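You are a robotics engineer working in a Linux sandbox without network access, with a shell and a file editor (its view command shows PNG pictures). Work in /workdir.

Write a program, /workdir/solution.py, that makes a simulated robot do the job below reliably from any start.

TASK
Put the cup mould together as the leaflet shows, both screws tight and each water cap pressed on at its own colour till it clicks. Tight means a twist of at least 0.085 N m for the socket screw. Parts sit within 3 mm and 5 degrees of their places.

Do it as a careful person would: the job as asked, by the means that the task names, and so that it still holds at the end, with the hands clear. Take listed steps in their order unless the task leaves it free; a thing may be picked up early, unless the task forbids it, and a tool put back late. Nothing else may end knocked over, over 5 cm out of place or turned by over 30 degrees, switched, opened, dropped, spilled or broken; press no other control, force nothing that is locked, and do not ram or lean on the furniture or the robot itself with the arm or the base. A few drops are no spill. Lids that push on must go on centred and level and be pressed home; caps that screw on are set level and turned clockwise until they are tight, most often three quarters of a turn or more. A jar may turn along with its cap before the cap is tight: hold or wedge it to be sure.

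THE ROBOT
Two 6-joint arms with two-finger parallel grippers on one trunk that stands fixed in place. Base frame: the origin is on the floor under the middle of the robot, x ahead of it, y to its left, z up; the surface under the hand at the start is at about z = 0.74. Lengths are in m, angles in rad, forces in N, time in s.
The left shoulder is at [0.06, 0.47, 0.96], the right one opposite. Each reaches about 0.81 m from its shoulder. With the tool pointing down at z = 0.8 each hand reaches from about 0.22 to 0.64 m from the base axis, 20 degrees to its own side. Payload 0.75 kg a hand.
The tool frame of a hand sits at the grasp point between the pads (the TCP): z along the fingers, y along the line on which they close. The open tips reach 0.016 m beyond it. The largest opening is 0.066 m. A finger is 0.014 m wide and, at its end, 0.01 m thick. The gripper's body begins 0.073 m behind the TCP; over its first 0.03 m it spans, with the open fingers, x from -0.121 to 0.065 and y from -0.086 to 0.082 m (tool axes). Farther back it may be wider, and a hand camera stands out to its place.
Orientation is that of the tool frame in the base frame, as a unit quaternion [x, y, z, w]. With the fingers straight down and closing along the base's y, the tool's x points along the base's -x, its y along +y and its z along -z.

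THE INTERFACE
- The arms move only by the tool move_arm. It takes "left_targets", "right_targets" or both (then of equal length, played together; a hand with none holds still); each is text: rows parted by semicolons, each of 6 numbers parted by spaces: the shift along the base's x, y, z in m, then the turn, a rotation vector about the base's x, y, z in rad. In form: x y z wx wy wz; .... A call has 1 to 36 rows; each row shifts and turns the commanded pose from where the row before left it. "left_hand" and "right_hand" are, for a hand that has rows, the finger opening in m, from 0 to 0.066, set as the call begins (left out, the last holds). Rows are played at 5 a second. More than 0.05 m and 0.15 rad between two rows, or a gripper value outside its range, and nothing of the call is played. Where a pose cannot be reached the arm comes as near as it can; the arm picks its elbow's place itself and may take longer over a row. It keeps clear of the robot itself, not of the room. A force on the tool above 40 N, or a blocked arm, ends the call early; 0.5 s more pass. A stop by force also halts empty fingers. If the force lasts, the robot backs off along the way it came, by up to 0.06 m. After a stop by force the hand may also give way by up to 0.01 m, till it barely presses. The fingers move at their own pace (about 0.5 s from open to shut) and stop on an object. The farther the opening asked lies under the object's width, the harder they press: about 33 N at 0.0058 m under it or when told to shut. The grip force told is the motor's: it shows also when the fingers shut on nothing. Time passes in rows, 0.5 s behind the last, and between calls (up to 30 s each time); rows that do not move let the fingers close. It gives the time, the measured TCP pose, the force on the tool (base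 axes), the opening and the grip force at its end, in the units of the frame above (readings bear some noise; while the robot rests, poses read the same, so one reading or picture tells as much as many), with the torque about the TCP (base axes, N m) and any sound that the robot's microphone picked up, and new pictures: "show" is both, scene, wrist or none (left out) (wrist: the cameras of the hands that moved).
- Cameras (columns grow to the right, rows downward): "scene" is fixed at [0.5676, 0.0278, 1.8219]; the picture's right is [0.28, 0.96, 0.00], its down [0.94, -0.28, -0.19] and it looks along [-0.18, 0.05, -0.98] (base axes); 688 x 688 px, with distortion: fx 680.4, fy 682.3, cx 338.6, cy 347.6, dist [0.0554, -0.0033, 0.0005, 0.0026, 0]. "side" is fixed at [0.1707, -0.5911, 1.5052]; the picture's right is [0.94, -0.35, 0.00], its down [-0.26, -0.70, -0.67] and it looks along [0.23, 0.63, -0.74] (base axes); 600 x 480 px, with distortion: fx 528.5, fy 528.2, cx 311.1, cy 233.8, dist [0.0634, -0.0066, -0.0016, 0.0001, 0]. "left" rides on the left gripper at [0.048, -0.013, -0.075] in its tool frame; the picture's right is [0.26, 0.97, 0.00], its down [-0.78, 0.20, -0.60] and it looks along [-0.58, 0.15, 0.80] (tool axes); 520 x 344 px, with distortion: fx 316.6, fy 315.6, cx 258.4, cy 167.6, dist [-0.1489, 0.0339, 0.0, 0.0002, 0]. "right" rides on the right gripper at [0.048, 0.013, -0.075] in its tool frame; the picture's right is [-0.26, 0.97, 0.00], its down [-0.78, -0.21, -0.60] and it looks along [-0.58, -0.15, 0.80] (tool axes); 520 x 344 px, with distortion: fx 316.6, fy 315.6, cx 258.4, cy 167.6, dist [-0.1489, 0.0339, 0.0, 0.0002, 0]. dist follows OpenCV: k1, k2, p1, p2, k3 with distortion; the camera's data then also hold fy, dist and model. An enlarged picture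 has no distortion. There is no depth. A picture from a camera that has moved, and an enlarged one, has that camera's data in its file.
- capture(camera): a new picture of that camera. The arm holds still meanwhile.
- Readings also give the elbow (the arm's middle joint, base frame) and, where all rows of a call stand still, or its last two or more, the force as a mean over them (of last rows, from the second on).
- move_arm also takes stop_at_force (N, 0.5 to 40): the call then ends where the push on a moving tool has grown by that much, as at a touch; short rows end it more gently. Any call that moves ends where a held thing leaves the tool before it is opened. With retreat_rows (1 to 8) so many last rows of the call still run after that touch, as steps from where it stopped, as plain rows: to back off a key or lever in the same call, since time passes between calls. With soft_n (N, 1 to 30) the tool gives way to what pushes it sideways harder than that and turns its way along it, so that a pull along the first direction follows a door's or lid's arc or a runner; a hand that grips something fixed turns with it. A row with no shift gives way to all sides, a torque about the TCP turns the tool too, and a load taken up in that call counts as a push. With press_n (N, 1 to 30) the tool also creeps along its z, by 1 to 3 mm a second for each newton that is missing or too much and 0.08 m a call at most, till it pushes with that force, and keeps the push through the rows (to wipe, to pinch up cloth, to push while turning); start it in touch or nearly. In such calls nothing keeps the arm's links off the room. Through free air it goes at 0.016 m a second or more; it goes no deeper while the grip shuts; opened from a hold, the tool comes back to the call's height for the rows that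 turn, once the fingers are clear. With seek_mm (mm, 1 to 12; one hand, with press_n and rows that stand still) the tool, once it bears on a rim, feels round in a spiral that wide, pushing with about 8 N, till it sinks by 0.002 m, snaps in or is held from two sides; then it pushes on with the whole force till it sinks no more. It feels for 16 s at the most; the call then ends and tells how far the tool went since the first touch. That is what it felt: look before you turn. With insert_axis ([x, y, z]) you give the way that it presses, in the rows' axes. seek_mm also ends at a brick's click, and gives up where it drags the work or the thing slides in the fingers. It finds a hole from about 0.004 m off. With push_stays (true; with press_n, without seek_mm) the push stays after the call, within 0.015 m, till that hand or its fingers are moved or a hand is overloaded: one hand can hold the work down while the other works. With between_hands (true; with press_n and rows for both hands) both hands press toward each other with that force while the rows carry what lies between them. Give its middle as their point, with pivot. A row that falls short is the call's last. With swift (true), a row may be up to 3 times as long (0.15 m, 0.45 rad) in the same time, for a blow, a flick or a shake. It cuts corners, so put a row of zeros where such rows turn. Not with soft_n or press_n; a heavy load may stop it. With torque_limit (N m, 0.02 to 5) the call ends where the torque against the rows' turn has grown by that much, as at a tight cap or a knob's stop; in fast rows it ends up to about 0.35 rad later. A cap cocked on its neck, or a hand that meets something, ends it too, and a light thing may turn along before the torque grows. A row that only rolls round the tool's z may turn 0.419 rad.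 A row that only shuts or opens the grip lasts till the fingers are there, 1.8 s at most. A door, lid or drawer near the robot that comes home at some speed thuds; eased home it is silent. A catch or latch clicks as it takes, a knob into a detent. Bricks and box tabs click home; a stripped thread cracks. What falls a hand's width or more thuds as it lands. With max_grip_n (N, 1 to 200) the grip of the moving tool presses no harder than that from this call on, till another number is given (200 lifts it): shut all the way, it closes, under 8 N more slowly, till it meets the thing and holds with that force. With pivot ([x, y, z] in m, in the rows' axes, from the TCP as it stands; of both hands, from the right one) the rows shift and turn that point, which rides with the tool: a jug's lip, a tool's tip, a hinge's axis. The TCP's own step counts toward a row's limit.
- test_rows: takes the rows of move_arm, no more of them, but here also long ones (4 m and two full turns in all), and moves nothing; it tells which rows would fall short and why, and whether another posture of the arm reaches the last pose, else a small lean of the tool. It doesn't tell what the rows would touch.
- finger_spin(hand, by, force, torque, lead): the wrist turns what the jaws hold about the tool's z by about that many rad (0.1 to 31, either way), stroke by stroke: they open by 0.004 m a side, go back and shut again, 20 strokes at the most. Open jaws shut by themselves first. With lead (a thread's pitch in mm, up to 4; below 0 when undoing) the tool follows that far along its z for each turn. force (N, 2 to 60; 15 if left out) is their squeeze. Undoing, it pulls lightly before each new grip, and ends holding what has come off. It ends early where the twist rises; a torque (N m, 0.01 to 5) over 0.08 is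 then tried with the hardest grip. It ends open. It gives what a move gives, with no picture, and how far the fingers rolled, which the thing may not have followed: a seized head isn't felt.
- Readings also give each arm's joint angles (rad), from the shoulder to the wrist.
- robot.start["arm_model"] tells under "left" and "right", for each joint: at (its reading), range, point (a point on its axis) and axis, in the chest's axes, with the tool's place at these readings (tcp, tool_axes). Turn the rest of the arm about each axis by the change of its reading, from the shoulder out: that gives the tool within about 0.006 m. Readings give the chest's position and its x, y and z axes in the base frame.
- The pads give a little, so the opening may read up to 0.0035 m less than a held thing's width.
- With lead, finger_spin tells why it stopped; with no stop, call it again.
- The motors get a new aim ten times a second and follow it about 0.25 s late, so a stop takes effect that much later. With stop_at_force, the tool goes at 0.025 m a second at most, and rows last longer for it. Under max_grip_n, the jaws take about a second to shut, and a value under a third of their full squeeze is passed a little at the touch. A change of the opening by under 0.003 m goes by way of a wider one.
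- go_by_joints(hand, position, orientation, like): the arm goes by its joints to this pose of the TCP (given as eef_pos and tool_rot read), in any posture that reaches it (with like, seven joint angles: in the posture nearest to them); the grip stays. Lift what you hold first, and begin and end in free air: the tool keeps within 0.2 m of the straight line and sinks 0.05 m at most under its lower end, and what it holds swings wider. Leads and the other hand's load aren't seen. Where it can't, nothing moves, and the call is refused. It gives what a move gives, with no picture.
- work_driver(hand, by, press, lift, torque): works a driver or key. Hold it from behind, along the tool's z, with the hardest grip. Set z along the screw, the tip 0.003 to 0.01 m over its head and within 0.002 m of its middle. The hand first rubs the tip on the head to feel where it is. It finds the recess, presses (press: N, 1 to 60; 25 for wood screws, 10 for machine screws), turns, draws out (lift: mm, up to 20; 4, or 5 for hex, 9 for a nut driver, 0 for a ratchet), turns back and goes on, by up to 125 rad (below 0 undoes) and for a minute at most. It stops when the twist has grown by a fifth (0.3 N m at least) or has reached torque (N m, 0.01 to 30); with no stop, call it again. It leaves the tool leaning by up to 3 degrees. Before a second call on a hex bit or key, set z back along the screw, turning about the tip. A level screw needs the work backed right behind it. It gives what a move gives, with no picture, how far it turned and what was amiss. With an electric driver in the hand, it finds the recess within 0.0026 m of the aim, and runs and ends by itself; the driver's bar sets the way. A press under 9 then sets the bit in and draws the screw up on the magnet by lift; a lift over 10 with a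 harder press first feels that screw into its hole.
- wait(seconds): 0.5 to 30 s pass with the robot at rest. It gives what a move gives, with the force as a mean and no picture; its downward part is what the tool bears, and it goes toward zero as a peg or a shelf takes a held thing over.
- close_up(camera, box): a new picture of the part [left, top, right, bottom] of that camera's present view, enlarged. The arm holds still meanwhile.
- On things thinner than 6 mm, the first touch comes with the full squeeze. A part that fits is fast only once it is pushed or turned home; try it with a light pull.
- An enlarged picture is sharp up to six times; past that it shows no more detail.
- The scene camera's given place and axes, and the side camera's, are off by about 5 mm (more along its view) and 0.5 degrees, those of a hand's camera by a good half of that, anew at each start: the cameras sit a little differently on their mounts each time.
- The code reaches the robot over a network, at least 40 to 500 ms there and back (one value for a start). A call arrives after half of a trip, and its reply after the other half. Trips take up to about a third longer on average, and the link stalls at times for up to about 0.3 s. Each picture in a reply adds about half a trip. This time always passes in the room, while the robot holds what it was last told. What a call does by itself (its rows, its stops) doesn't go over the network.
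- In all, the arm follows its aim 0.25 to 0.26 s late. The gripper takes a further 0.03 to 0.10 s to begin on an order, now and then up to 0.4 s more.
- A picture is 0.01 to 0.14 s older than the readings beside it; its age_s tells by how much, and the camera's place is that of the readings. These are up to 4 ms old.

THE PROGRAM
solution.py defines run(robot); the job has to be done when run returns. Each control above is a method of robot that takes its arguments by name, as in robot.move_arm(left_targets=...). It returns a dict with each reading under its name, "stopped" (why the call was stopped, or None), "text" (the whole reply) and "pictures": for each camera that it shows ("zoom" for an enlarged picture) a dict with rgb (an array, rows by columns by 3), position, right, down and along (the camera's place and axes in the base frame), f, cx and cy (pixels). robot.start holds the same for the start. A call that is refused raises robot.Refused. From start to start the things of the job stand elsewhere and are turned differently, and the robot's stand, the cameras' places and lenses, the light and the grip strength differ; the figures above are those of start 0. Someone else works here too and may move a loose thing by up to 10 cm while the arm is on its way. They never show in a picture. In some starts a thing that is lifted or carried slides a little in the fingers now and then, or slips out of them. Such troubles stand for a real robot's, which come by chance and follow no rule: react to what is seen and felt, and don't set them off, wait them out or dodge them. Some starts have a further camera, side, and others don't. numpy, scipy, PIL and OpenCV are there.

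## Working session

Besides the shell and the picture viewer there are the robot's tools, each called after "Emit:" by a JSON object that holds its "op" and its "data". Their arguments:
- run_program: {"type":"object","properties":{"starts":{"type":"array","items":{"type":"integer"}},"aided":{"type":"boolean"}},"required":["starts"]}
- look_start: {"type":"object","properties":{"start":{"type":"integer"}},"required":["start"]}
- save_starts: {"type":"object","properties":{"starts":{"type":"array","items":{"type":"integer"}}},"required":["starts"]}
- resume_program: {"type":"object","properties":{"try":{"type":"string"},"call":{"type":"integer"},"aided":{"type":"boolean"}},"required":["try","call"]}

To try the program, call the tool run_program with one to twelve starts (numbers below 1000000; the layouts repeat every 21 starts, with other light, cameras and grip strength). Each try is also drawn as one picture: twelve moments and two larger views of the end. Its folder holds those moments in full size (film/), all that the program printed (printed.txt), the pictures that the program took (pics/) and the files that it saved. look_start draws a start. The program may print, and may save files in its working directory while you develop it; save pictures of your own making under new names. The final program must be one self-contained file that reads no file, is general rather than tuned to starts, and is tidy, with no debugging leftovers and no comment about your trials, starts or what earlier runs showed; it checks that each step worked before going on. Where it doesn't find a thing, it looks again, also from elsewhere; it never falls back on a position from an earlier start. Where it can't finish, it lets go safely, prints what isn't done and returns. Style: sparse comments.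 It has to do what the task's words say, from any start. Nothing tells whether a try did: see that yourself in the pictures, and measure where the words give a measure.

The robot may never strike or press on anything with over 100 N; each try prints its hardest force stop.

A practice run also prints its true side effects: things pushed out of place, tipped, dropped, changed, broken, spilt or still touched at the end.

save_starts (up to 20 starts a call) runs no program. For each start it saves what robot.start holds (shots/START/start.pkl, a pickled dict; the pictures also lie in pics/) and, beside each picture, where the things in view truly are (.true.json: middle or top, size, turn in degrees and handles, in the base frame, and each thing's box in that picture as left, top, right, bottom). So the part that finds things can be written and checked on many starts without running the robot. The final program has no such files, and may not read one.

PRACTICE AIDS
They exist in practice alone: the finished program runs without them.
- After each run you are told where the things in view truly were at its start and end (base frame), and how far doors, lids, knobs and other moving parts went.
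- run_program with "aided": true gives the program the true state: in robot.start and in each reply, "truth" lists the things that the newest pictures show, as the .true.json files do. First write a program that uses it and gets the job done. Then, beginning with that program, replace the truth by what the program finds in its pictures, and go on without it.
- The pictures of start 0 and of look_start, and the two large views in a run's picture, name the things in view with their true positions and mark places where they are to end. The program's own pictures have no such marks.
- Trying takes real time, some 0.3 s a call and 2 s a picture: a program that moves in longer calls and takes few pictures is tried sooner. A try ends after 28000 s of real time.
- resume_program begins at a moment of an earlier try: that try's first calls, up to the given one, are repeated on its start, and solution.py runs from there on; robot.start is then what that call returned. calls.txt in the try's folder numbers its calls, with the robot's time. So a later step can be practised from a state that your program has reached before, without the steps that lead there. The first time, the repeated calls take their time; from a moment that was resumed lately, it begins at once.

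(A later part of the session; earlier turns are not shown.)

```bash
cd /workdir; cat src/scout.py src/parts.py
```

```text
PARKING = (0.92, 1.5, -1.4)
ROBOT_STAND = [slab(400, 1600, 700, 845, at=(-5, 0))]
STAR = np.vstack([np.eye(3), -np.eye(3)])
ROUGH = np.array([0.001, 0.001, 0.001, 1e-4, 1e-4, 1e-4])


def cloud(arm, poses):
    """Points on the forearm, the hand and its load, in all these poses."""
    P = [hand_points(arm.side, OPEN, 20)]
    if arm.load:
        P += [apply(arm.grip, s.skin[::4]) for s in arm.load.solids]
    forearms = [np.linspace(*chain(arm.side, q)[1][2:4], 13) for q in ik(arm.side, np.array(poses))]
    return np.vstack([*apply_each(np.array(poses), np.vstack(P)), *(np.vstack(forearms)[:, None] + 0.04 * STAR)])


def well_apart(vantages, count):
    """The poses of those vantages that, between them, fix a point best."""
    sights = [(T, (np.eye(3) - np.outer(ray, ray) / (ray @ ray)) / (ray @ ray)) for T, ray in vantages]
    groups = combinations(sights[::1 + len(sights) // (24 if count > 2 else 200)], min(count, len(sights)))
    return [T for T, _ in min(groups, key=lambda g: np.trace(np.linalg.inv(sum(s for _, s in g) + 0.1 * np.eye(3))))]


class Scout:
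    """Moves both arms about the table, and looks with them."""

    def __init__(self, robot):
        self.robot = robot
        self.world = World(robot)
        self.arms = [Arm(robot, side) for side in ("left", "right")]
        self.out = list(self.arms)

    def other(self, arm):
        return self.arms[1 - self.arms.index(arm)]

    def clearance(self, arm, poses):
        P, other = cloud(arm, poses), self.other(arm)
        beside = cKDTree(cloud(other, [other.tool()])).query(P)[0].min() - 0.015
        return min(gap(P, self.world.bodies(arm.load)).min(), beside)

    def route(self, arm, T):
        """A way up to travelling height and across to T that is within reach and clear of things."""
        up = arm.way_up(arm.tool())
        roll = arm.joints(up[-1])[5]
        up += [up[-1] @ pose(rz(-np.sign(roll) * turn)) for turn in np.arange(0.12, abs(roll) - 2.5, 0.12)]
        a, b = arm.polar(up[-1]), arm.polar(T)
        choices = [[]] + [[np.r_[c[0], r, c[2:]] for c in (a, b)] for r in (0.5, 0.43, 0.36)]
        choices += [[np.r_[(a[0] + b[0]) / 2, 0.3, a[2], (a[3] + b[3]) / 2, 0]]]
        choices += [[np.r_[c[0], r, c[2] + rise, c[3], 0] for c in (a, b)] for r, rise in ((0.4, 0), (0.27, 0.03))]
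        least = min(0.012, self.clearance(arm, [up[-1], T]) - 0.002)
        for via in choices:
            across = np.array(arm.sweep(a, *via, b))
            if arm.reaches(across[:-1]).all() and self.clearance(arm, across) > least:
                return up[1:] + list(across[:-1]) + [T]
            log("   barred", a.round(2), b.round(2), arm.reaches(across[:-1]).mean().round(2), arm.joints(across)[:, 4].min().round(2), round(self.clearance(arm, across), 3), round(least, 3))  #D
        raise Trouble(f"no way for the {arm.side} arm")

    def travel(self, arm, way, opening=None):
        """Goes to the upper end of the way, and down it."""
        other = self.other(arm)
        if other in self.out and not other.load:
            self.park(other)
        self.out = [arm] + [other] * (other in self.out)
        arm.go(self.route(arm, way[-1]) + way[-2::-1], opening)

    def park(self, arm, bearing=PARKING[0]):
        arm.go(self.route(arm, arm.folded(bearing)))
        self.out = [a for a in self.out if a is not arm] + [arm] * (bearing < 0)

    def clear_view(self):
        """Parks each arm where it hides least of the table from the scene camera."""
        eye = np.array(self.robot.start["pictures"]["scene"]["position"])
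        for arm in sorted(self.arms, key=lambda a: a not in self.out):
            bearing = min(PARKING, key=lambda b: arm.shadow(arm.folded(b), eye) + 0.02 * PARKING.index(b))
            if arm in self.out or bearing != PARKING[0]:
                self.park(arm, bearing)

    def lookout(self, arm, point, turn, lean, distance=None):
        """A pose at travelling height from which the hand's camera looks at the point, or as near as it gets."""
        bearing = np.arctan2(*(point - SHOULDER[arm.side])[1::-1])
        R = tool_rot(bearing + turn, lean)
        eye, along = R @ arm.mount[:3, 3], R @ rot((0, 0.1, 0)) @ arm.mount[:3, 2]
        distance = distance or np.hypot(*along[:2]) * (point[2] - TRAVEL - eye[2]) / along[2]
        return arm.ascent(pose(R, [*(point - eye)[:2] - distance * along[:2] / np.hypot(*along[:2]), TRAVEL]), 0)[0]

    def calibrate(self, arm):
        world, views = self.world, []
        centre = world.one("base").middle
        own = min((t.middle for t in world.things if t.loose), key=lambda p: abs(p[1] - 0.8 * SHOULDER[arm.side][1]))
        for point, turn, lean in ((own, 0, 0), (centre, 0, 0.05), (centre, 0.7, 0.15), (centre, -0.7, 0.15), (centre, 0, 0.4)):
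            T = self.lookout(arm, point, turn, lean)
            if arm.reaches(T):
                self.travel(arm, [T], OPEN)
                views.append(arm.view())
        arm.calibrate_mount(views)
        bodies = world.bodies(world.one("leaflet"))
        shares = [arm.locate(view, bodies, doubt=0.0003) for view in views[1:] + views[:1]]
        if sum(share > 0.55 for share in shares) < 2:
            raise Trouble(f"the {arm.side} hand's camera does not find the mould")
        for view in views:
            view.T = arm.tool(view.q) @ arm.mount
            world.look_with_hand(view, arm.own_fingers(view.q))

    def look_round(self, place, turn=0.0):
        """Looks at what stands round this place on the table with a hand's camera."""
        point, options = np.r_[place[:2], TABLE], []
        for arm, lean in product(self.arms, (0.3, 0.5, 0.7, 0.9)):
            T = self.lookout(arm, point, turn, lean)
            if arm.reaches(T) and self.clearance(arm, [T]) > 0.02:
                x, y, z = apply(inv(T @ arm.mount), point)
                options.append((np.hypot(x / z, y / z + 0.1) + 0.2 * lean + 0.2 * (arm not in self.out), arm, T))
        if options:
            _, arm, T = min(options, key=first)
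            self.travel(arm, [T], OPEN)
            view = arm.view()
            arm.locate(view, self.world.bodies(self.world.one("leaflet")), doubt=0.001)
            self.world.look_with_hand(view, arm.own_fingers())

    def look_from_above(self):
        self.clear_view()
        return self.world.look_again("scene")

    def search(self, places=()):
        """Looks for the missing parts: at the likely places, then from the scene camera, then all over the table."""
        def look(how, *where):
            known = world.things[:]
            changes = how(*where) if world.missing() else ()
            for thing in [t for t in world.things if t not in known and t.kind in world.upset and t.round]:
                self.examine(thing, True)
            return changes

        world = self.world
        for place in places:
            look(self.look_round, place)
        for place, kind in product([*look(self.look_from_above), *places[:1]] if world.upset else (), sorted(world.upset)):
            if kind in world.missing() and kind not in PLATES:
                foot = np.r_[place[:2], TABLE]
                level = heights(foot, [t.body for t in world.things if t.kind == "base" or t.kind in PLATES])
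                world.things.append(Thing(kind, pose(p=foot + level * UP)))
                self.examine(world.things[-1], False)
        for turn, place in product((0.8, -0.8), places):
            look(self.look_round, place, turn)
        for k, y in enumerate(np.arange(-0.45, 0.5, 0.18)):
            for x in (0.33, 0.5, 0.65)[::(-1) ** k]:
                look(self.look_round, (x, y))

    def examine(self, thing, seen):
        """Makes sure, in enlarged pictures from several sides, of a part that may have fallen over."""
        world, point, looks = self.world, thing.middle, []
        found = [(arm, list(self.vantages(arm, point, [self.other(arm).folded(PARKING[0])], thing))) for arm in self.arms]
        arm, vantages = max(found, key=lambda f: len(f[1]) + 5 * (f[0] in self.out))
        for post in well_apart(vantages, 3):
            self.travel(arm, [post], OPEN)
            view = arm.view()
            arm.locate(view, world.bodies(thing, world.one("leaflet")), doubt=0.001)
            near = arm.enlarge(view, point, 0.16)
            near.white = table_colour(view, [arm.own_fingers(), *world.bodies()])
            looks.append((near, arm.own_fingers()))
            keep("examine", CALLS[3], thing.kind, thing.T.copy(), arm.own_fingers()[1], arm.width, near.white, near)  #D
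        score, T = world.best_posture(thing, looks) if looks else (seen, thing.T)
        log("NOTE examined", thing.kind, seen, round(score, 2), Thing(thing.kind, T).middle, T[:3, 2].round(2))  #D
        tell_truth(thing.kind)  #D
        world.things.remove(thing)
        if score > 0.34 and not world.taken(thing.kind, T):
            world.things.append(Thing(thing.kind, T))
        elif seen:
            world.not_there.append(thing)

    def look_at(self, arm, thing, reach=9):
        """Sets a standing part's place right from the hand's picture."""
        world, view = self.world, arm.view()
        others = world.bodies(thing, world.one("leaflet"))
        arm.locate(view, [*others, thing.body], doubt=0.001)
        others += [arm.own_fingers(), self.other(arm).own_fingers()]
        T = slide(view, thing.solids, thing.T, others, reach, 0.004 if self.other(arm).load is thing else 1e-6)
        score = match(view, thing.solids, T, others)[0]
        log("   seen", thing.kind, round(score, 2), ((T - thing.T)[:3, 3] * 1e3).round(1))  #D
        if score < 0.36:
            world.not_there.append(Thing(thing.kind, thing.T))
            raise Trouble(f"the {thing.kind} is not where it was")
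        thing.T = T

    def sight(self, arm, but=None):
        """Takes a picture at the mould, and from it the places of the hand, its load and the top plate."""
        view, things = arm.view(), self.world.things
        if arm.load:
            arm.check_grip(view)
        fixed = [t for t in things if t is not but and (t.placed or t.kind in ("base", "rack", "holder"))]
        hiding = [t.body for t in things if t.kind != "leaflet" and t not in fixed]
        arm.locate(view, [t.body for t in fixed], [*hiding, self.other(arm).own_fingers()])
        top = self.world.top()
        if top.loose and top is not but:
            others = [*self.world.bodies(top), arm.own_fingers()]
            D, seen, _ = align(view, [top.body], others, top.T[:3, 3], [4e-4, 4e-4, 1e-6, 1e-6, 1e-6, 0.002], (3, 2, 2))
            if seen > 0.6:
                top.T = D @ top.T
            log("   top", round(seen, 2), ((top.T - self.world.one("base").T)[:2, 3] * 1e3).round(2))  #D
        return view

    def vantages(self, arm, point, poses, but=None):
        """The poses, clear of the other hand in these poses, from which the point shows; each with its line of sight."""
        other = self.other(arm)
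        taken, bodies = cKDTree(cloud(other, poses)), self.world.bodies(other.load, but)
        screens = [*bodies, other.own_fingers(), (ROBOT_STAND, np.eye(4))]
        for turn, lean, distance in product(np.linspace(-1.2, 1.2, 9), (0.2, 0.45, 0.7, 0.9), (0.15, 0.22, 0.28, 0.34, 0.42)):
            T = self.lookout(arm, point, turn, lean, distance)
            eye, (x, y, z) = (T @ arm.mount)[:3, 3], apply(inv(T @ arm.mount), point)
            if abs(x) < 0.25 * z and -0.4 * z < y < 0.15 * z and strain(arm, T) < 5:
                P, marks = cloud(arm, [T]), point + np.outer((0.002, 0.015), UP)
                if taken.query(P)[0].min() > 0.04 and gap(P, bodies).min() > 0.02:
                    if not hidden(marks, eye, [*screens, (fingers(OPEN, 3.0), T)]).any():
                        yield T, point - eye

    def posts(self, arm, point, poses):
        """Two vantages from which the other hand sees where something is."""
        found = list(self.vantages(self.other(arm), point, [*poses, *arm.way_up(arm.tool(), *arm.retreat)]))
        log("   posts", len(found), [((T @ self.other(arm).mount)[:3, 3] - point).round(2) for T in well_apart(found, 2)])  #D
        return well_apart(found, 2)

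    def watch(self, arm, target, point, posts):
        """Measures, with the other hand's camera, how the load stands to the target at the point; False if unseen."""
        helper, thing, world, looks = self.other(arm), arm.load, self.world, []
        arm.feel_load()
        thing.T = arm.held()
        for post in posts:
            if np.linalg.norm((helper.tool() - post)[:3, 3]) > 0.01:
                self.travel(helper, [post], OPEN)
            view, hands = helper.view(), [arm.own_fingers(), helper.own_fingers()]
            helper.locate(view, world.bodies(thing, world.one("leaflet")), [thing.body, *hands], 0.0005)
            near = helper.enlarge(view, (point + thing.T[:3, 3]) / 2 + 0.01 * UP, 0.065)
            D, seen, _ = pinpoint(near, [target.body], [*world.bodies(target), *hands], point, np.diag(ROUGH) ** 2)
            log("   target", round(seen, 2), (small_motion(D, point)[:3] * 1e3).round(2))  #D
            if seen > 0.3:
                view.T, near.T = inv(D) @ view.T, inv(D) @ near.T
            looks += [(picture, [*world.bodies(thing), *hands]) for picture in (view, near)[thing.kind != "key":]]
            keep("watch", CALLS[3], target.kind, target.T.copy(), thing.kind, thing.T.copy(), None, arm.own_fingers()[1], arm.width, view, near)  #D
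        thing.T, score = track(looks, *thing.body) if looks else (thing.T, 1.0)
        arm.grip = inv(arm.tool()) @ thing.T
        posts.reverse()
        return score > 0.3
SCREW_HOLE = (57, 17)
NIPPLE = (112, -36)
KEY, KEY_FOOT, HOLDER = 108, 4, 45
MASS = {"stripper": 0.15, "cavity": 0.4, "runner": 0.25}
SHEET = [(-210, 0, 10), (210, 0, 10), (210, 145, 267), (-210, 145, 267)]
SHAPES = {
    "core": [Turned(solid((10.8, 0), (12, 1.2), (12, 20), (15, 20), (15, 30), (14, 30), (10.8, 52), (9, 54)))],
    "ring": [Turned([(16.5, 0), (17.9, 0), (19, 1.1), (19, 8.9), (17.9, 10), (16.5, 10), (15.4, 8.9), (15.4, 1.1),
                     (16.5, 0)])],
    "pillar": [Turned(solid((4.5, 0), (6, 1.5), (6, 68), (4.5, 70)))],
    "insert": [Turned(solid((17.7, 0), (19, 1.3), (19, 27.3), (18.5, 27.8), (9, 27.8), (9, 38), (7.5, 40)))],
    "screw": [Turned(solid((2.3, 0), (3, 0.7), (3, 18), (5, 18), (5, 23.5), (4.5, 24)), [(3.3, 24)])],
    "bush": [Turned(solid((4.9, 0), (6, 1.1), (6, 13.5), (12, 13.5), (12, 24.3), (10.8, 25.5)), [(2.9, 25.5)])],
    "collar": [Turned([(13.6, 0), (22.8, 0), (24, 1.2), (24, 10.8), (22.8, 12), (13.6, 12), (12.4, 10.8), (12.4, 1.2),
                       (13.6, 0)])],
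    **dict.fromkeys(("red cap", "blue cap"), [Turned(solid((10.9, 0), (10.9, 17.5), (9.5, 17.5), (9.5, 23.6), (6.5, 27)))]),
    "stripper": [slab(170, 52, 0, 10, pair(72, 0, 13.5) + pair(30, 0, 39.6))],
    "cavity": [slab(170, 52, 0, 28, pair(72, 0, 12.9) + pair(30, 0, 38.4) + pair(*SCREW_HOLE, 5.8))],
    "runner": [slab(170, 52, 0, 14, pair(72, 0, 12.8) + pair(30, 0, 19.3) + pair(*SCREW_HOLE, 6.7) + [(0, 0, 12.4)])],
    "base": [slab(180, 64, 12, 32, pair(72, 0, 12.4) + pair(30, 0, 24.4), foot=False),
             bevelled(269.6, 115.8, 0, 12.15, 1.1, [(s * NIPPLE[0], NIPPLE[1], 33.9) for s in (1, -1)]),
             *[Turned(solid((4.45, 12), (4.45, 27), (3.4, 28)), at=(s * NIPPLE[0], NIPPLE[1], 0)) for s in (1, -1)],
             *[Turned(solid((4.55, 13.9), (2, 14)), at=(s * x, y, 0)) for s in (1, -1)
               for x, y in ((120, 44), (60, -47))]],
    "rack": [slab(230, 28, 2.5, 26, [(-100, 0, 13.8), (-55, 0, 13.8), (-10, 0, 13.6), (35, 0, 7.2), (75, 0, 7.2)],
                  foot=False), slab(254, 28, 0, 2.5, foot=False)],
    "holder": [slab(32, 32, 3, HOLDER, [(0, 0, 8)]), slab(56, 32, 0, 3, marks=pair(21.4, 0, 7), foot=False)],
    "key": [pebble((80.2, 16, 20), KEY - 10, 3.75), smooth([*hexagon(4.85, 0)[1:], *hexagon(4.85, KEY - 20)[1:]])],
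    "leaflet": [Hull(SHEET + [(x, 150, 0) for x, _, _ in SHEET[:2]] + [(x, -4, 0) for x, _, _ in SHEET[:2]],
                     sides(SHEET))],
}
THREADED = [Turned(SHAPES["screw"][0].profile / MM, [(3.3, 24), *((3, z) for z in np.arange(1.5, 17, 2.2))])]
SOCKET = [socket(5.2, 20.4, 24, 6.6)]


def fingers(opening, margin=0.0):
    """Both fingers in the tool frame; with a margin they only serve to hide things."""
    out = []
    for s in (1, -1):
        def rim(x0, x1, y0, y1, z):
            corners = ((x1 + margin, y0 - margin), (x0 - margin, y0 - margin), (x0 - margin, y1 + margin),
                       (x1 + margin, y1 + margin))
            return [np.array((x, s * (opening / MM / 2 + y), z)) for x, y in corners]
        tip, mid = rim(-0.9, 9.1, 0, 1.3, 15.3 + margin), rim(-19, 19.6, 4.7, 24.7, -38)
        lines = [(a, a + (b - a) * k) for a, b, k in zip(tip, mid, (0.8, 1, 0.1, 0.6))] + [tip[:2]]
        out.append(Hull(tip + mid, lines))
        if margin:
            out.append(Hull(mid + rim(-25, 26, 5.5, 24, -44) + rim(-28, 29, 6, 24, -50) + rim(-28, 29, 6, 24, -58)
                            + rim(-22, 22, 6, 26, -75)))
    return out
```

```bash
cd /workdir; cat src/arm.py
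```

```text
OPEN = 0.066
PINCH = np.array([0.0041, 0, 0.0125])
TRAVEL = TABLE + 0.185
REACH = 0.596
STAND = (0.17, 0.825)
LOWEST = np.array([-3.0, -1.6, 0.48, -3.0, 0.22, -3.0])
HIGHEST = np.array([3.0, 1.21, 3.0, 3.0, 2.15, 3.0])
BAND = np.array([1.8, 12.5, 6.5, 2.2, 2.8, 3.0]) * 1e-3
GIVE = np.array([0, 2.1, 1.9, 14, 7.7, 0]) * 1e-3
JERK = np.array([0.8, 2.0, 2.2, 0.9, 1.7, 1.0]) * 1e-3
TICK = 1.534e-3
LOCAL = np.array([0.0005] * 3 + [0.0012] * 3)
ERRORS = np.r_[0.02, 0.012, 0.012, 0.06, 0.04, 0.04, [0.007] * 3, [0.002] * 3, LOCAL]


class Trouble(Exception):
    """A step did not work."""


def lever(r):
    """Carries a small motion, shift and turn, over to a point r away."""
    return np.block([[np.eye(3), np.cross(np.eye(3), r).T], [np.zeros((3, 3)), np.eye(3)]])


def raised(T, height):
    return pose(p=height * UP) @ T


def backed(T, distance):
    return T @ pose(p=-distance * UP)


def spaced(length):
    return np.linspace(0, length, 1 + int(np.ceil(length / 0.015)))


def straight(A, B, step):
    x = small_motion(B @ inv(A), A[:3, 3])
    n = 1 + int(max(np.linalg.norm(x[:3]) / step, np.linalg.norm(x[3:]) / 0.11))
    return [motion(x * k / n, A[:3, 3]) @ A for k in range(1, n + 1)]


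class Arm:
    """One arm. It learns its joints' friction from the readings, and where the hand truly is from pictures."""

    def __init__(self, robot, side):
        self.robot, self.side, self.reading = robot, side, robot.start
        self.load = self.hold = self.grip = self.shown = None
        self.push, self.opening, self.retreat, self.clicks, self.mishaps = 0.0, OPEN, (0, 0), 0, Counter()
        self.aim = fk(side, self.q + 0.7 * self.sag(self.q))
        self.band = BAND.copy()
        self.friction_cov = np.array([np.diag([0.004, b / 5]) ** 2 for b in BAND])
        self.errors, self.cov = np.zeros(18), np.diag(ERRORS ** 2)
        told = pose(Rotation.from_quat(self.read("tool_rot")).as_matrix(), self.read("eef_pos"))
        self.mount = inv(told) @ View(robot.start["pictures"][side]).T

    def read(self, name):
        return self.reading[f"{self.side}_{name}"]

    @property
    def q(self):
        return np.delete(self.read("joint angles"), 2) * JOINT_SIGN[self.side]

    @property
    def width(self):
        return self.read("gripper_width")

    def holds(self, kind):
        return self.load is not None and self.load.kind == kind

    def sag(self, q):
        """How far each joint's aim must lead to bear the weight of the arm and its load, and to push down."""
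        T, points, axes = chain(self.side, q)
        load = (MASS.get(self.load.kind, 0) if self.load else 0) - self.push / 9.81
        masses = ((0.8, points[1:3].mean(0), 1), (0.7, points[2:4].mean(0), 2), (1.2, apply(T, -0.12 * UP), 5),
                  (load, apply(T, PINCH), 5))
        return GIVE * sum(9.81 * m * (np.cross(at - points, UP) * axes).sum(1) * (np.arange(6) <= last)
                          for m, at, last in masses)

    def tool(self, q=None):
        e = self.errors
        T = motion(e[6:12], SHOULDER[self.side]) @ fk(self.side, (self.q if q is None else q) + e[:6])
        return motion(e[12:], T[:3, 3]) @ T

    def held(self):
        return self.tool() @ self.grip

    def nominal(self, T):
        T = T.copy()
        T[..., :3, 3] -= self.errors[12:15]
        T[..., :3, :3] = rot(-self.errors[15:]) @ T[..., :3, :3]
        return inv(motion(self.errors[6:12], SHOULDER[self.side])) @ T

    def joints(self, T):
        return ik(self.side, self.nominal(T)) - self.errors[:6]

    def meets_body(self, T):
        """Whether the hand comes near the robot's stand or the arm's own foot."""
        T, foot = self.nominal(T), SHOULDER[self.side]
        meets, near = np.array(np.linalg.norm(wrist(self.side, T)[..., :2], axis=-1) < 0.2), T[..., 0, 3] < 0.41
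        x, y, z = np.moveaxis(apply_each(T[near], hand_points(self.side, OPEN, 30)).astype(np.float32), -1, 0)
        stand = np.hypot(np.maximum(x - STAND[0], 0), np.maximum(z - STAND[1], 0)) < 0.032
        meets[near] |= (stand | (np.hypot(x - foot[0], y - foot[1]) < 0.125)).any(-1)
        return meets

    def reaches(self, T):
        q = self.joints(T)
        fit = np.array(((q > LOWEST) & (q < HIGHEST)).all(-1) & (q[..., 2] + self.errors[2] > LOWEST[2]))
        fit[fit] = ~self.meets_body(T[fit])
        return fit

    def slopes(self, q, point):
        """How the hand moves at the point with each of the hidden errors."""
        to_point = lever(point - fk(self.side, q)[:3, 3])
        return np.hstack([to_point @ jacobian(self.side, q), lever(point - SHOULDER[self.side]), to_point])

    def learn(self, q, point, x, C):
        """Takes in that the hand was seen x, with covariance C, away from where it was thought to be."""
        H = self.slopes(q, point)
        gain = self.cov @ H.T @ np.linalg.inv(H @ self.cov @ H.T + C)
        self.errors = self.errors + gain @ x
        self.cov = self.cov - gain @ H @ self.cov

    def forget(self, before, after):
        keep = np.r_[np.ones(12), np.full(6, np.exp(-np.linalg.norm(after - before) / 0.5))]
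        self.errors, self.cov = self.errors * keep, self.cov * np.outer(keep, keep)
        J = jacobian(self.side, after) * (after != before) * 0.3 * TICK
        self.cov[12:, 12:] += np.diag((1 - keep[12:] ** 2) * LOCAL ** 2) + J @ J.T

    def call(self, control, **arguments):
        before = self.q
        self.reading = control(**arguments)
        self.clicks += bool(re.search("heard.*(click|snap)", self.reading["text"]))
        self.forget(before, self.q)

    def lose_aim(self):
        """A stop sets the aim to the measured pose, from which the arm sinks as far as friction lets it."""
        self.push = 0.0
        sag = self.sag(self.q)
        self.aim = fk(self.side, self.q + sag - np.clip(sag, -self.band, self.band))
        self.friction_cov[:, 0, 0] = (2 * BAND + 0.005) ** 2

    def play(self, aims, opening=None, **options):
        rows = []
        for T in aims:
            x = small_motion(T @ inv(self.aim), self.aim[:3, 3])
            n = 1 + int(max(np.linalg.norm(x[:3]) / 0.049, np.linalg.norm(x[3:]) / 0.148))
            rows += [" ".join(f"{v:.7f}" for v in x / n)] * n
            self.aim = T
        if opening is not None:
            options[f"{self.side}_hand"] = float(np.clip(opening, 0, OPEN))
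        for i in range(0, len(rows), 36):
            self.call(self.robot.move_arm, **{f"{self.side}_targets": ";".join(rows[i:i + 36])}, **options)
            if self.reading["stopped"] or "out of reach" in self.reading["text"]:
                self.lose_aim()
                raise Trouble(f"the {self.side} arm was stopped: {self.reading['stopped'] or 'out of reach'}")

    def follow(self, path, opening=None, free=True, push=0.0, **options):
        """Goes through these joint angles, each joint's aim leading by what its friction takes, and eases to rest."""
        start = last = self.q
        aims = [ik(self.side, self.aim)]
        command, way = aims[0] - self.sag(start), np.zeros(6)
        self.push = push
        for q in path:
            moves = np.abs(q - last) > 0.3 * TICK
            way = np.where(moves, np.sign(q - last), way)
            last = np.where(moves, q, last)
            command = np.where(moves, q + way * self.band, command)
            aims.append(command + self.sag(last))
        while np.abs(aims[-1] - aims[-2]).max() > 0.004:
            aims.insert(-1, (aims[-1] + aims[-2]) / 2)
        self.play([fk(self.side, q) for q in aims[1:] + aims[-1:]], opening, **options)
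        LOG.append((self.side, free, start, last, way, command, self.q, self.band.copy(), len(path)))  #D
        if free and not push:
            self.learn_friction(command - self.q - way * self.band, way, np.linalg.norm(last - start))

    def learn_friction(self, misses, way, distance):
        command = ik(self.side, self.aim)
        for j, P in enumerate(self.friction_cov):
            P += np.diag([0.003, 0.05 * BAND[j]]) ** 2 * (0.01 + min(distance, 1.5))
            if way[j]:
                h = np.array([1, way[j]])
                gain = P @ h / (h @ P @ h + JERK[j] ** 2)
                command[j] -= gain[0] * misses[j]
                self.band[j] = np.clip(self.band[j] + gain[1] * misses[j], 0.5 * BAND[j], 1.7 * BAND[j])
                P -= np.outer(gain, h @ P)
        self.aim = fk(self.side, command)

    def go(self, poses, opening=None, free=True, **options):
        self.follow([self.joints(T) for T in poses], opening, free, **options)

    def line(self, T, step=0.02, opening=None, free=True, **options):
        self.go(straight(self.tool(), T, step), opening, free, **options)

    def rub(self, point, push, radius, shift=np.zeros(3)):
        """Pushes down while the point slides by shift and circles. Shoulder and elbow keep their aims."""
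        joints = [0, 3, 4, 5]
        J = self.slopes(self.q, point)[:, joints] * np.array([1, 1, 0.3, 0.05, 0.05, 0.08])[:, None]
        steps = np.zeros((6, 3))
        steps[joints] = np.linalg.pinv(J)[:, :3]
        sizes = np.r_[0, 0, 0.5, [1] * 9, 0.5, 0] if radius else np.zeros(3)
        places = [shift * min(1, k / 3) + radius * size * rz(k * np.pi / 4)[:, 0] for k, size in enumerate(sizes)]
        self.follow([self.q + steps @ p for p in places], free=False, push=push)

    def slant(self, point):
        """How the point moves, for each unit that it rises, when the shoulder alone moves."""
        way = self.slopes(self.q, point)[:3, 1]
        return way / way[2]

    def dip(self, point, depth):
        """Lowers the point by the shoulder alone, so that the other joints add no scatter."""
        step = -depth / self.slopes(self.q, point)[2, 1] * np.eye(6)[1]
        self.follow([self.q + k * step for k in (0.5, 1)], free=False)

    def relax(self, opening=None):
        self.push = 0.0
        self.play([fk(self.side, self.q + self.sag(self.q))] * 2, opening)

    def set_fingers(self, opening, **options):
        self.play([self.aim] * 2, opening, **options)

    def settle(self, T, point, slack, tries):
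        """Brings the hand to T, within slack at the point, by as few joints as will do: each adds its own scatter."""
        for attempt in range(tries + 1):
            error = small_motion(T @ inv(self.tool()), point) / slack
            if np.linalg.norm(error) < 1 or attempt == tries:
                return np.linalg.norm(error) < 1
            J = self.slopes(self.q, point)[:, :6] / slack[:, None]
            options = []
            for joints in (list(c) for n in range(1, 7) for c in combinations(range(6), n)):
                step = np.zeros(6)
                step[joints] = np.linalg.lstsq(J[:, joints], error, rcond=None)[0]
                options.append((((error - J @ step) ** 2).sum() + ((J * JERK)[:, joints] ** 2).sum(), step))
            self.follow([self.q + min(options, key=first)[1]])

    def polar(self, T):
        """The wrist's bearing and distance from the shoulder, the tool's height, its heading off that bearing, its lean."""
        x, y, _ = wrist(self.side, T)
        bearing, heading = np.arctan2(y, x), np.arctan2(-T[0, 1], T[1, 1])
        lean = np.arctan2(T[:3, 2] @ rz(heading)[:, 0], -T[2, 2])
        roll = ik(self.side, T)[5]
        return np.array([bearing, np.hypot(x, y), T[2, 3], wrap(heading - bearing + roll) - roll, lean])

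    def from_polar(self, c):
        R = tool_rot(c[0] + c[3], c[4])
        return pose(R, [*(SHOULDER[self.side] + c[1] * rz(c[0])[:, 0] + HAND * R[:, 2])[:2], c[2]])

    def ascent(self, T, height):
        """Poses from T straight up by height, drawn in where that is out of reach."""
        poses = np.array([raised(T, z) for z in spaced(max(height, 0))])
        W = wrist(self.side, self.nominal(poses))
        out, most = np.hypot(W[:, 0], W[:, 1]), np.clip(np.linalg.norm(W[0]), REACH, REACH + 0.002)
        poses[:, :2, 3] -= W[:, :2] * np.maximum(1 - np.sqrt(most ** 2 - W[:, 2] ** 2) / out, 0)[:, None]
        return list(poses)

    def way_up(self, T, lift=0.0, back=0.0):
        """Poses from T up by lift, back along the fingers, and on up to travelling height."""
        way = self.ascent(T, lift)
        way += [backed(way[-1], d) for d in spaced(back)[1:]]
        return way + self.ascent(way[-1], TRAVEL + 0.035 * self.holds("key") - way[-1][2, 3])[1:]

    def sweep(self, *stations):
        poses = []
        for a, b in zip(stations, stations[1:]):
            d = np.abs(b - a)
            n = 1 + int(max(np.hypot(0.7 * d[0], np.hypot(d[1], d[2])) / 0.04, (d[0] + d[3] + d[4]) / 0.13))
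            poses += [self.from_polar(a + (b - a) * k / n) for k in range(1, n + 1)]
        return poses

    def folded(self, bearing):
        """A resting pose near the shoulder; the bearing counts outward."""
        bearing *= np.sign(SHOULDER[self.side][1])
        return pose(tool_rot(bearing), SHOULDER[self.side] + rz(bearing) @ (0.26, 0, 0.02))

    def shadow(self, T, eye):
        """The share of the table that the arm, with its hand at T, hides from the eye."""
        joints = chain(self.side, ik(self.side, T))[1]
        P = np.vstack([np.linspace(a, b, 8) for a, b in zip(joints[1:4], [*joints[2:4], T[:3, 3]])])
        rays = grid((X, 0.24, 0.02), (Y, 0.5, 0.02)) + (0.48, 0, TABLE) - eye
        misses = np.linalg.norm(np.cross(rays[:, None], P - eye), axis=2).min(1) / np.linalg.norm(rays, axis=1)
        return np.mean(misses < 0.07)

    def view(self):
        view = View(self.robot.capture(camera=self.side)["pictures"][self.side])
        view.q, view.told = self.q, view.T
        view.T = self.tool() @ self.mount
        snapshot(self)  #D
        return view

    def enlarge(self, view, point, width):
        """An enlarged picture, about that wide at the point, of the view just taken."""
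        extent = np.array([view.w, view.h]) * np.clip(width / pixel_size(view, point) / view.w, 1 / 6, 1)
        corner = np.clip(view.project(point) - extent / 2, 0, (view.w, view.h) - extent)
        box = [int(b) for b in (*corner, *(corner + extent))]
        near = View(self.robot.close_up(camera=self.side, box=box)["pictures"]["zoom"])
        near.T = view.T @ inv(view.told) @ near.T
        return near

    def own_fingers(self, q=None):
        return fingers(self.width, 1.0), self.tool(q)

    def calibrate_mount(self, views):
        """Finds where the camera truly sits on the hand from the open fingers in its pictures."""
        shape, here = fingers(self.width), np.eye(4)
        shifts, found = grid(*[(e, 0.011, 0.001) for e in np.eye(3)]), []
        for view in views:
            view.T = self.mount
        E = outline(views[0], shape, here)
        start = shifts[sum(shift_scores(view, E, here, shifts, 3) for view in views).argmax()]
        for view in views:
            D = align(view, [(shape, here)], [], self.mount[:3, 3], [0.003] * 3 + [0.005] * 3, start=np.r_[start, 0, 0, 0])[0]
            found.append(small_motion(D, self.mount[:3, 3]))
        self.mount = inv(motion(np.median(found, 0), self.mount[:3, 3])) @ self.mount

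    def lost_load(self):
        return self.width < self.hold.width - 0.0055

    def feel_load(self):
        if self.lost_load():
            raise Trouble(f"the {self.load.kind} has slipped from the fingers")

    def check_grip(self, view):
        """Measures how the part sits in the fingers; if it shows worse than before, it may have slid."""
        self.feel_load()
        thing, tool = self.load, self.tool()
        held, pinch, across = tool @ self.grip, apply(tool, PINCH), tool[:3, 1]
        up = held[:3, 2]
        ahead = np.cross(across, up)
        shifts = [0.0008 * ahead, 0.0001 * across, 0.0006 * up]
        turns = [0.002 * ahead, 0.015 * across, (1e-6 if thing.round else 0.003) * up]
        spread = np.array([np.r_[s, 0, 0, 0] for s in shifts] + [np.r_[0, 0, 0, t] for t in turns]).T

        def fit(reaches, rise=0.0, tilt=0.0):
            T = motion(np.r_[rise * up, tilt * across], pinch) @ held
            D, share, _ = align(view, [(thing.solids, T)], [self.own_fingers()], pinch, spread, reaches, spacing=2.0)
            return share, D @ T

        share, T = fit((3, 2, 2))
        if share < min(self.shown - 0.06, 0.8) or share < 0.55:
            starts = [(rise, 0) for rise in np.arange(0.006, -0.02, -0.003)] + [(0, tilt) for tilt in (-0.14, -0.07, 0.07, 0.14)]
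            other = max((fit((8, 6, 4, 3, 2, 2), *start) for start in starts), key=first)
            log("   wide", round(share, 2), round(other[0], 2), (small_motion(other[1] @ inv(held), pinch) * 1e3).round(1))  #D
            if other[0] > share + 0.06:
                share, T = other
        thing.T, self.grip, self.shown = T, inv(tool) @ T, share
        x = small_motion(inv(self.first_grip) @ self.grip, np.zeros(3))  #D
        log("   in hand", round(share, 2), (x[:3] * 1e3).round(2), np.degrees(x[3:]).round(2))  #D

    def locate(self, view, bodies, hiding=(), doubt=0.0):
        """Finds the hand from where known things show in its picture; doubt is how well they are known."""
        view.T = self.tool(view.q) @ self.mount
        eye, hiding = view.T[:3, 3], [self.own_fingers(view.q), *hiding]
        E = scene_outline(view, bodies, hiding, 7)
        if len(E) < 40:
            return 0.0
        H = self.slopes(view.q, eye)
        prior = 4 * H @ self.cov @ H.T + np.diag([(doubt + 0.0004) ** 2] * 3 + [0.001 ** 2] * 3)
        shift, turn = (np.sqrt(np.trace(prior[k, k]) / 3) for k in (slice(3), slice(3, 6)))
        reach = min(0.04, 1.5 * (shift + 0.2 * turn))
        start, reaches = np.zeros(6), (8, 6, 4, 3, 2, 2)
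        if reach > 0.005:
            right, down, along = view.T[:3, :3].T
            shifts = grid((right, reach, 0.003), (down, reach, 0.003), (along, reach / 2, 0.007))
            fits = []
            for spin in grid((along, min(0.11, 1.5 * turn), 0.035)):
                scores = shift_scores(view, E, motion(np.r_[0, 0, 0, spin], eye), shifts, 6)
                fits.append((scores.max(), np.r_[shifts[scores.argmax()], spin]))
            start, reaches = max(fits, key=first)[1], (14, 12, 10, *reaches)
            prior += np.diag([0.003 ** 2] * 3 + [0.015 ** 2] * 3)
        D, share, C = align(view, bodies, hiding, eye, np.linalg.cholesky(prior), reaches, start)
        x = small_motion(inv(D), eye)
        log("   locate", len(E), round(share, 2), (small_motion(inv(D), self.tool(view.q)[:3, 3]) * 1e3).round(1), round(reach * 1e3, 1))  #D
        if share > 0.55:
            self.learn(view.q, eye, x, C + np.diag([doubt ** 2 + 1e-9] * 3 + [(2 * doubt) ** 2 + 1e-8] * 3))
            view.T = self.tool(view.q) @ self.mount
        return share
```

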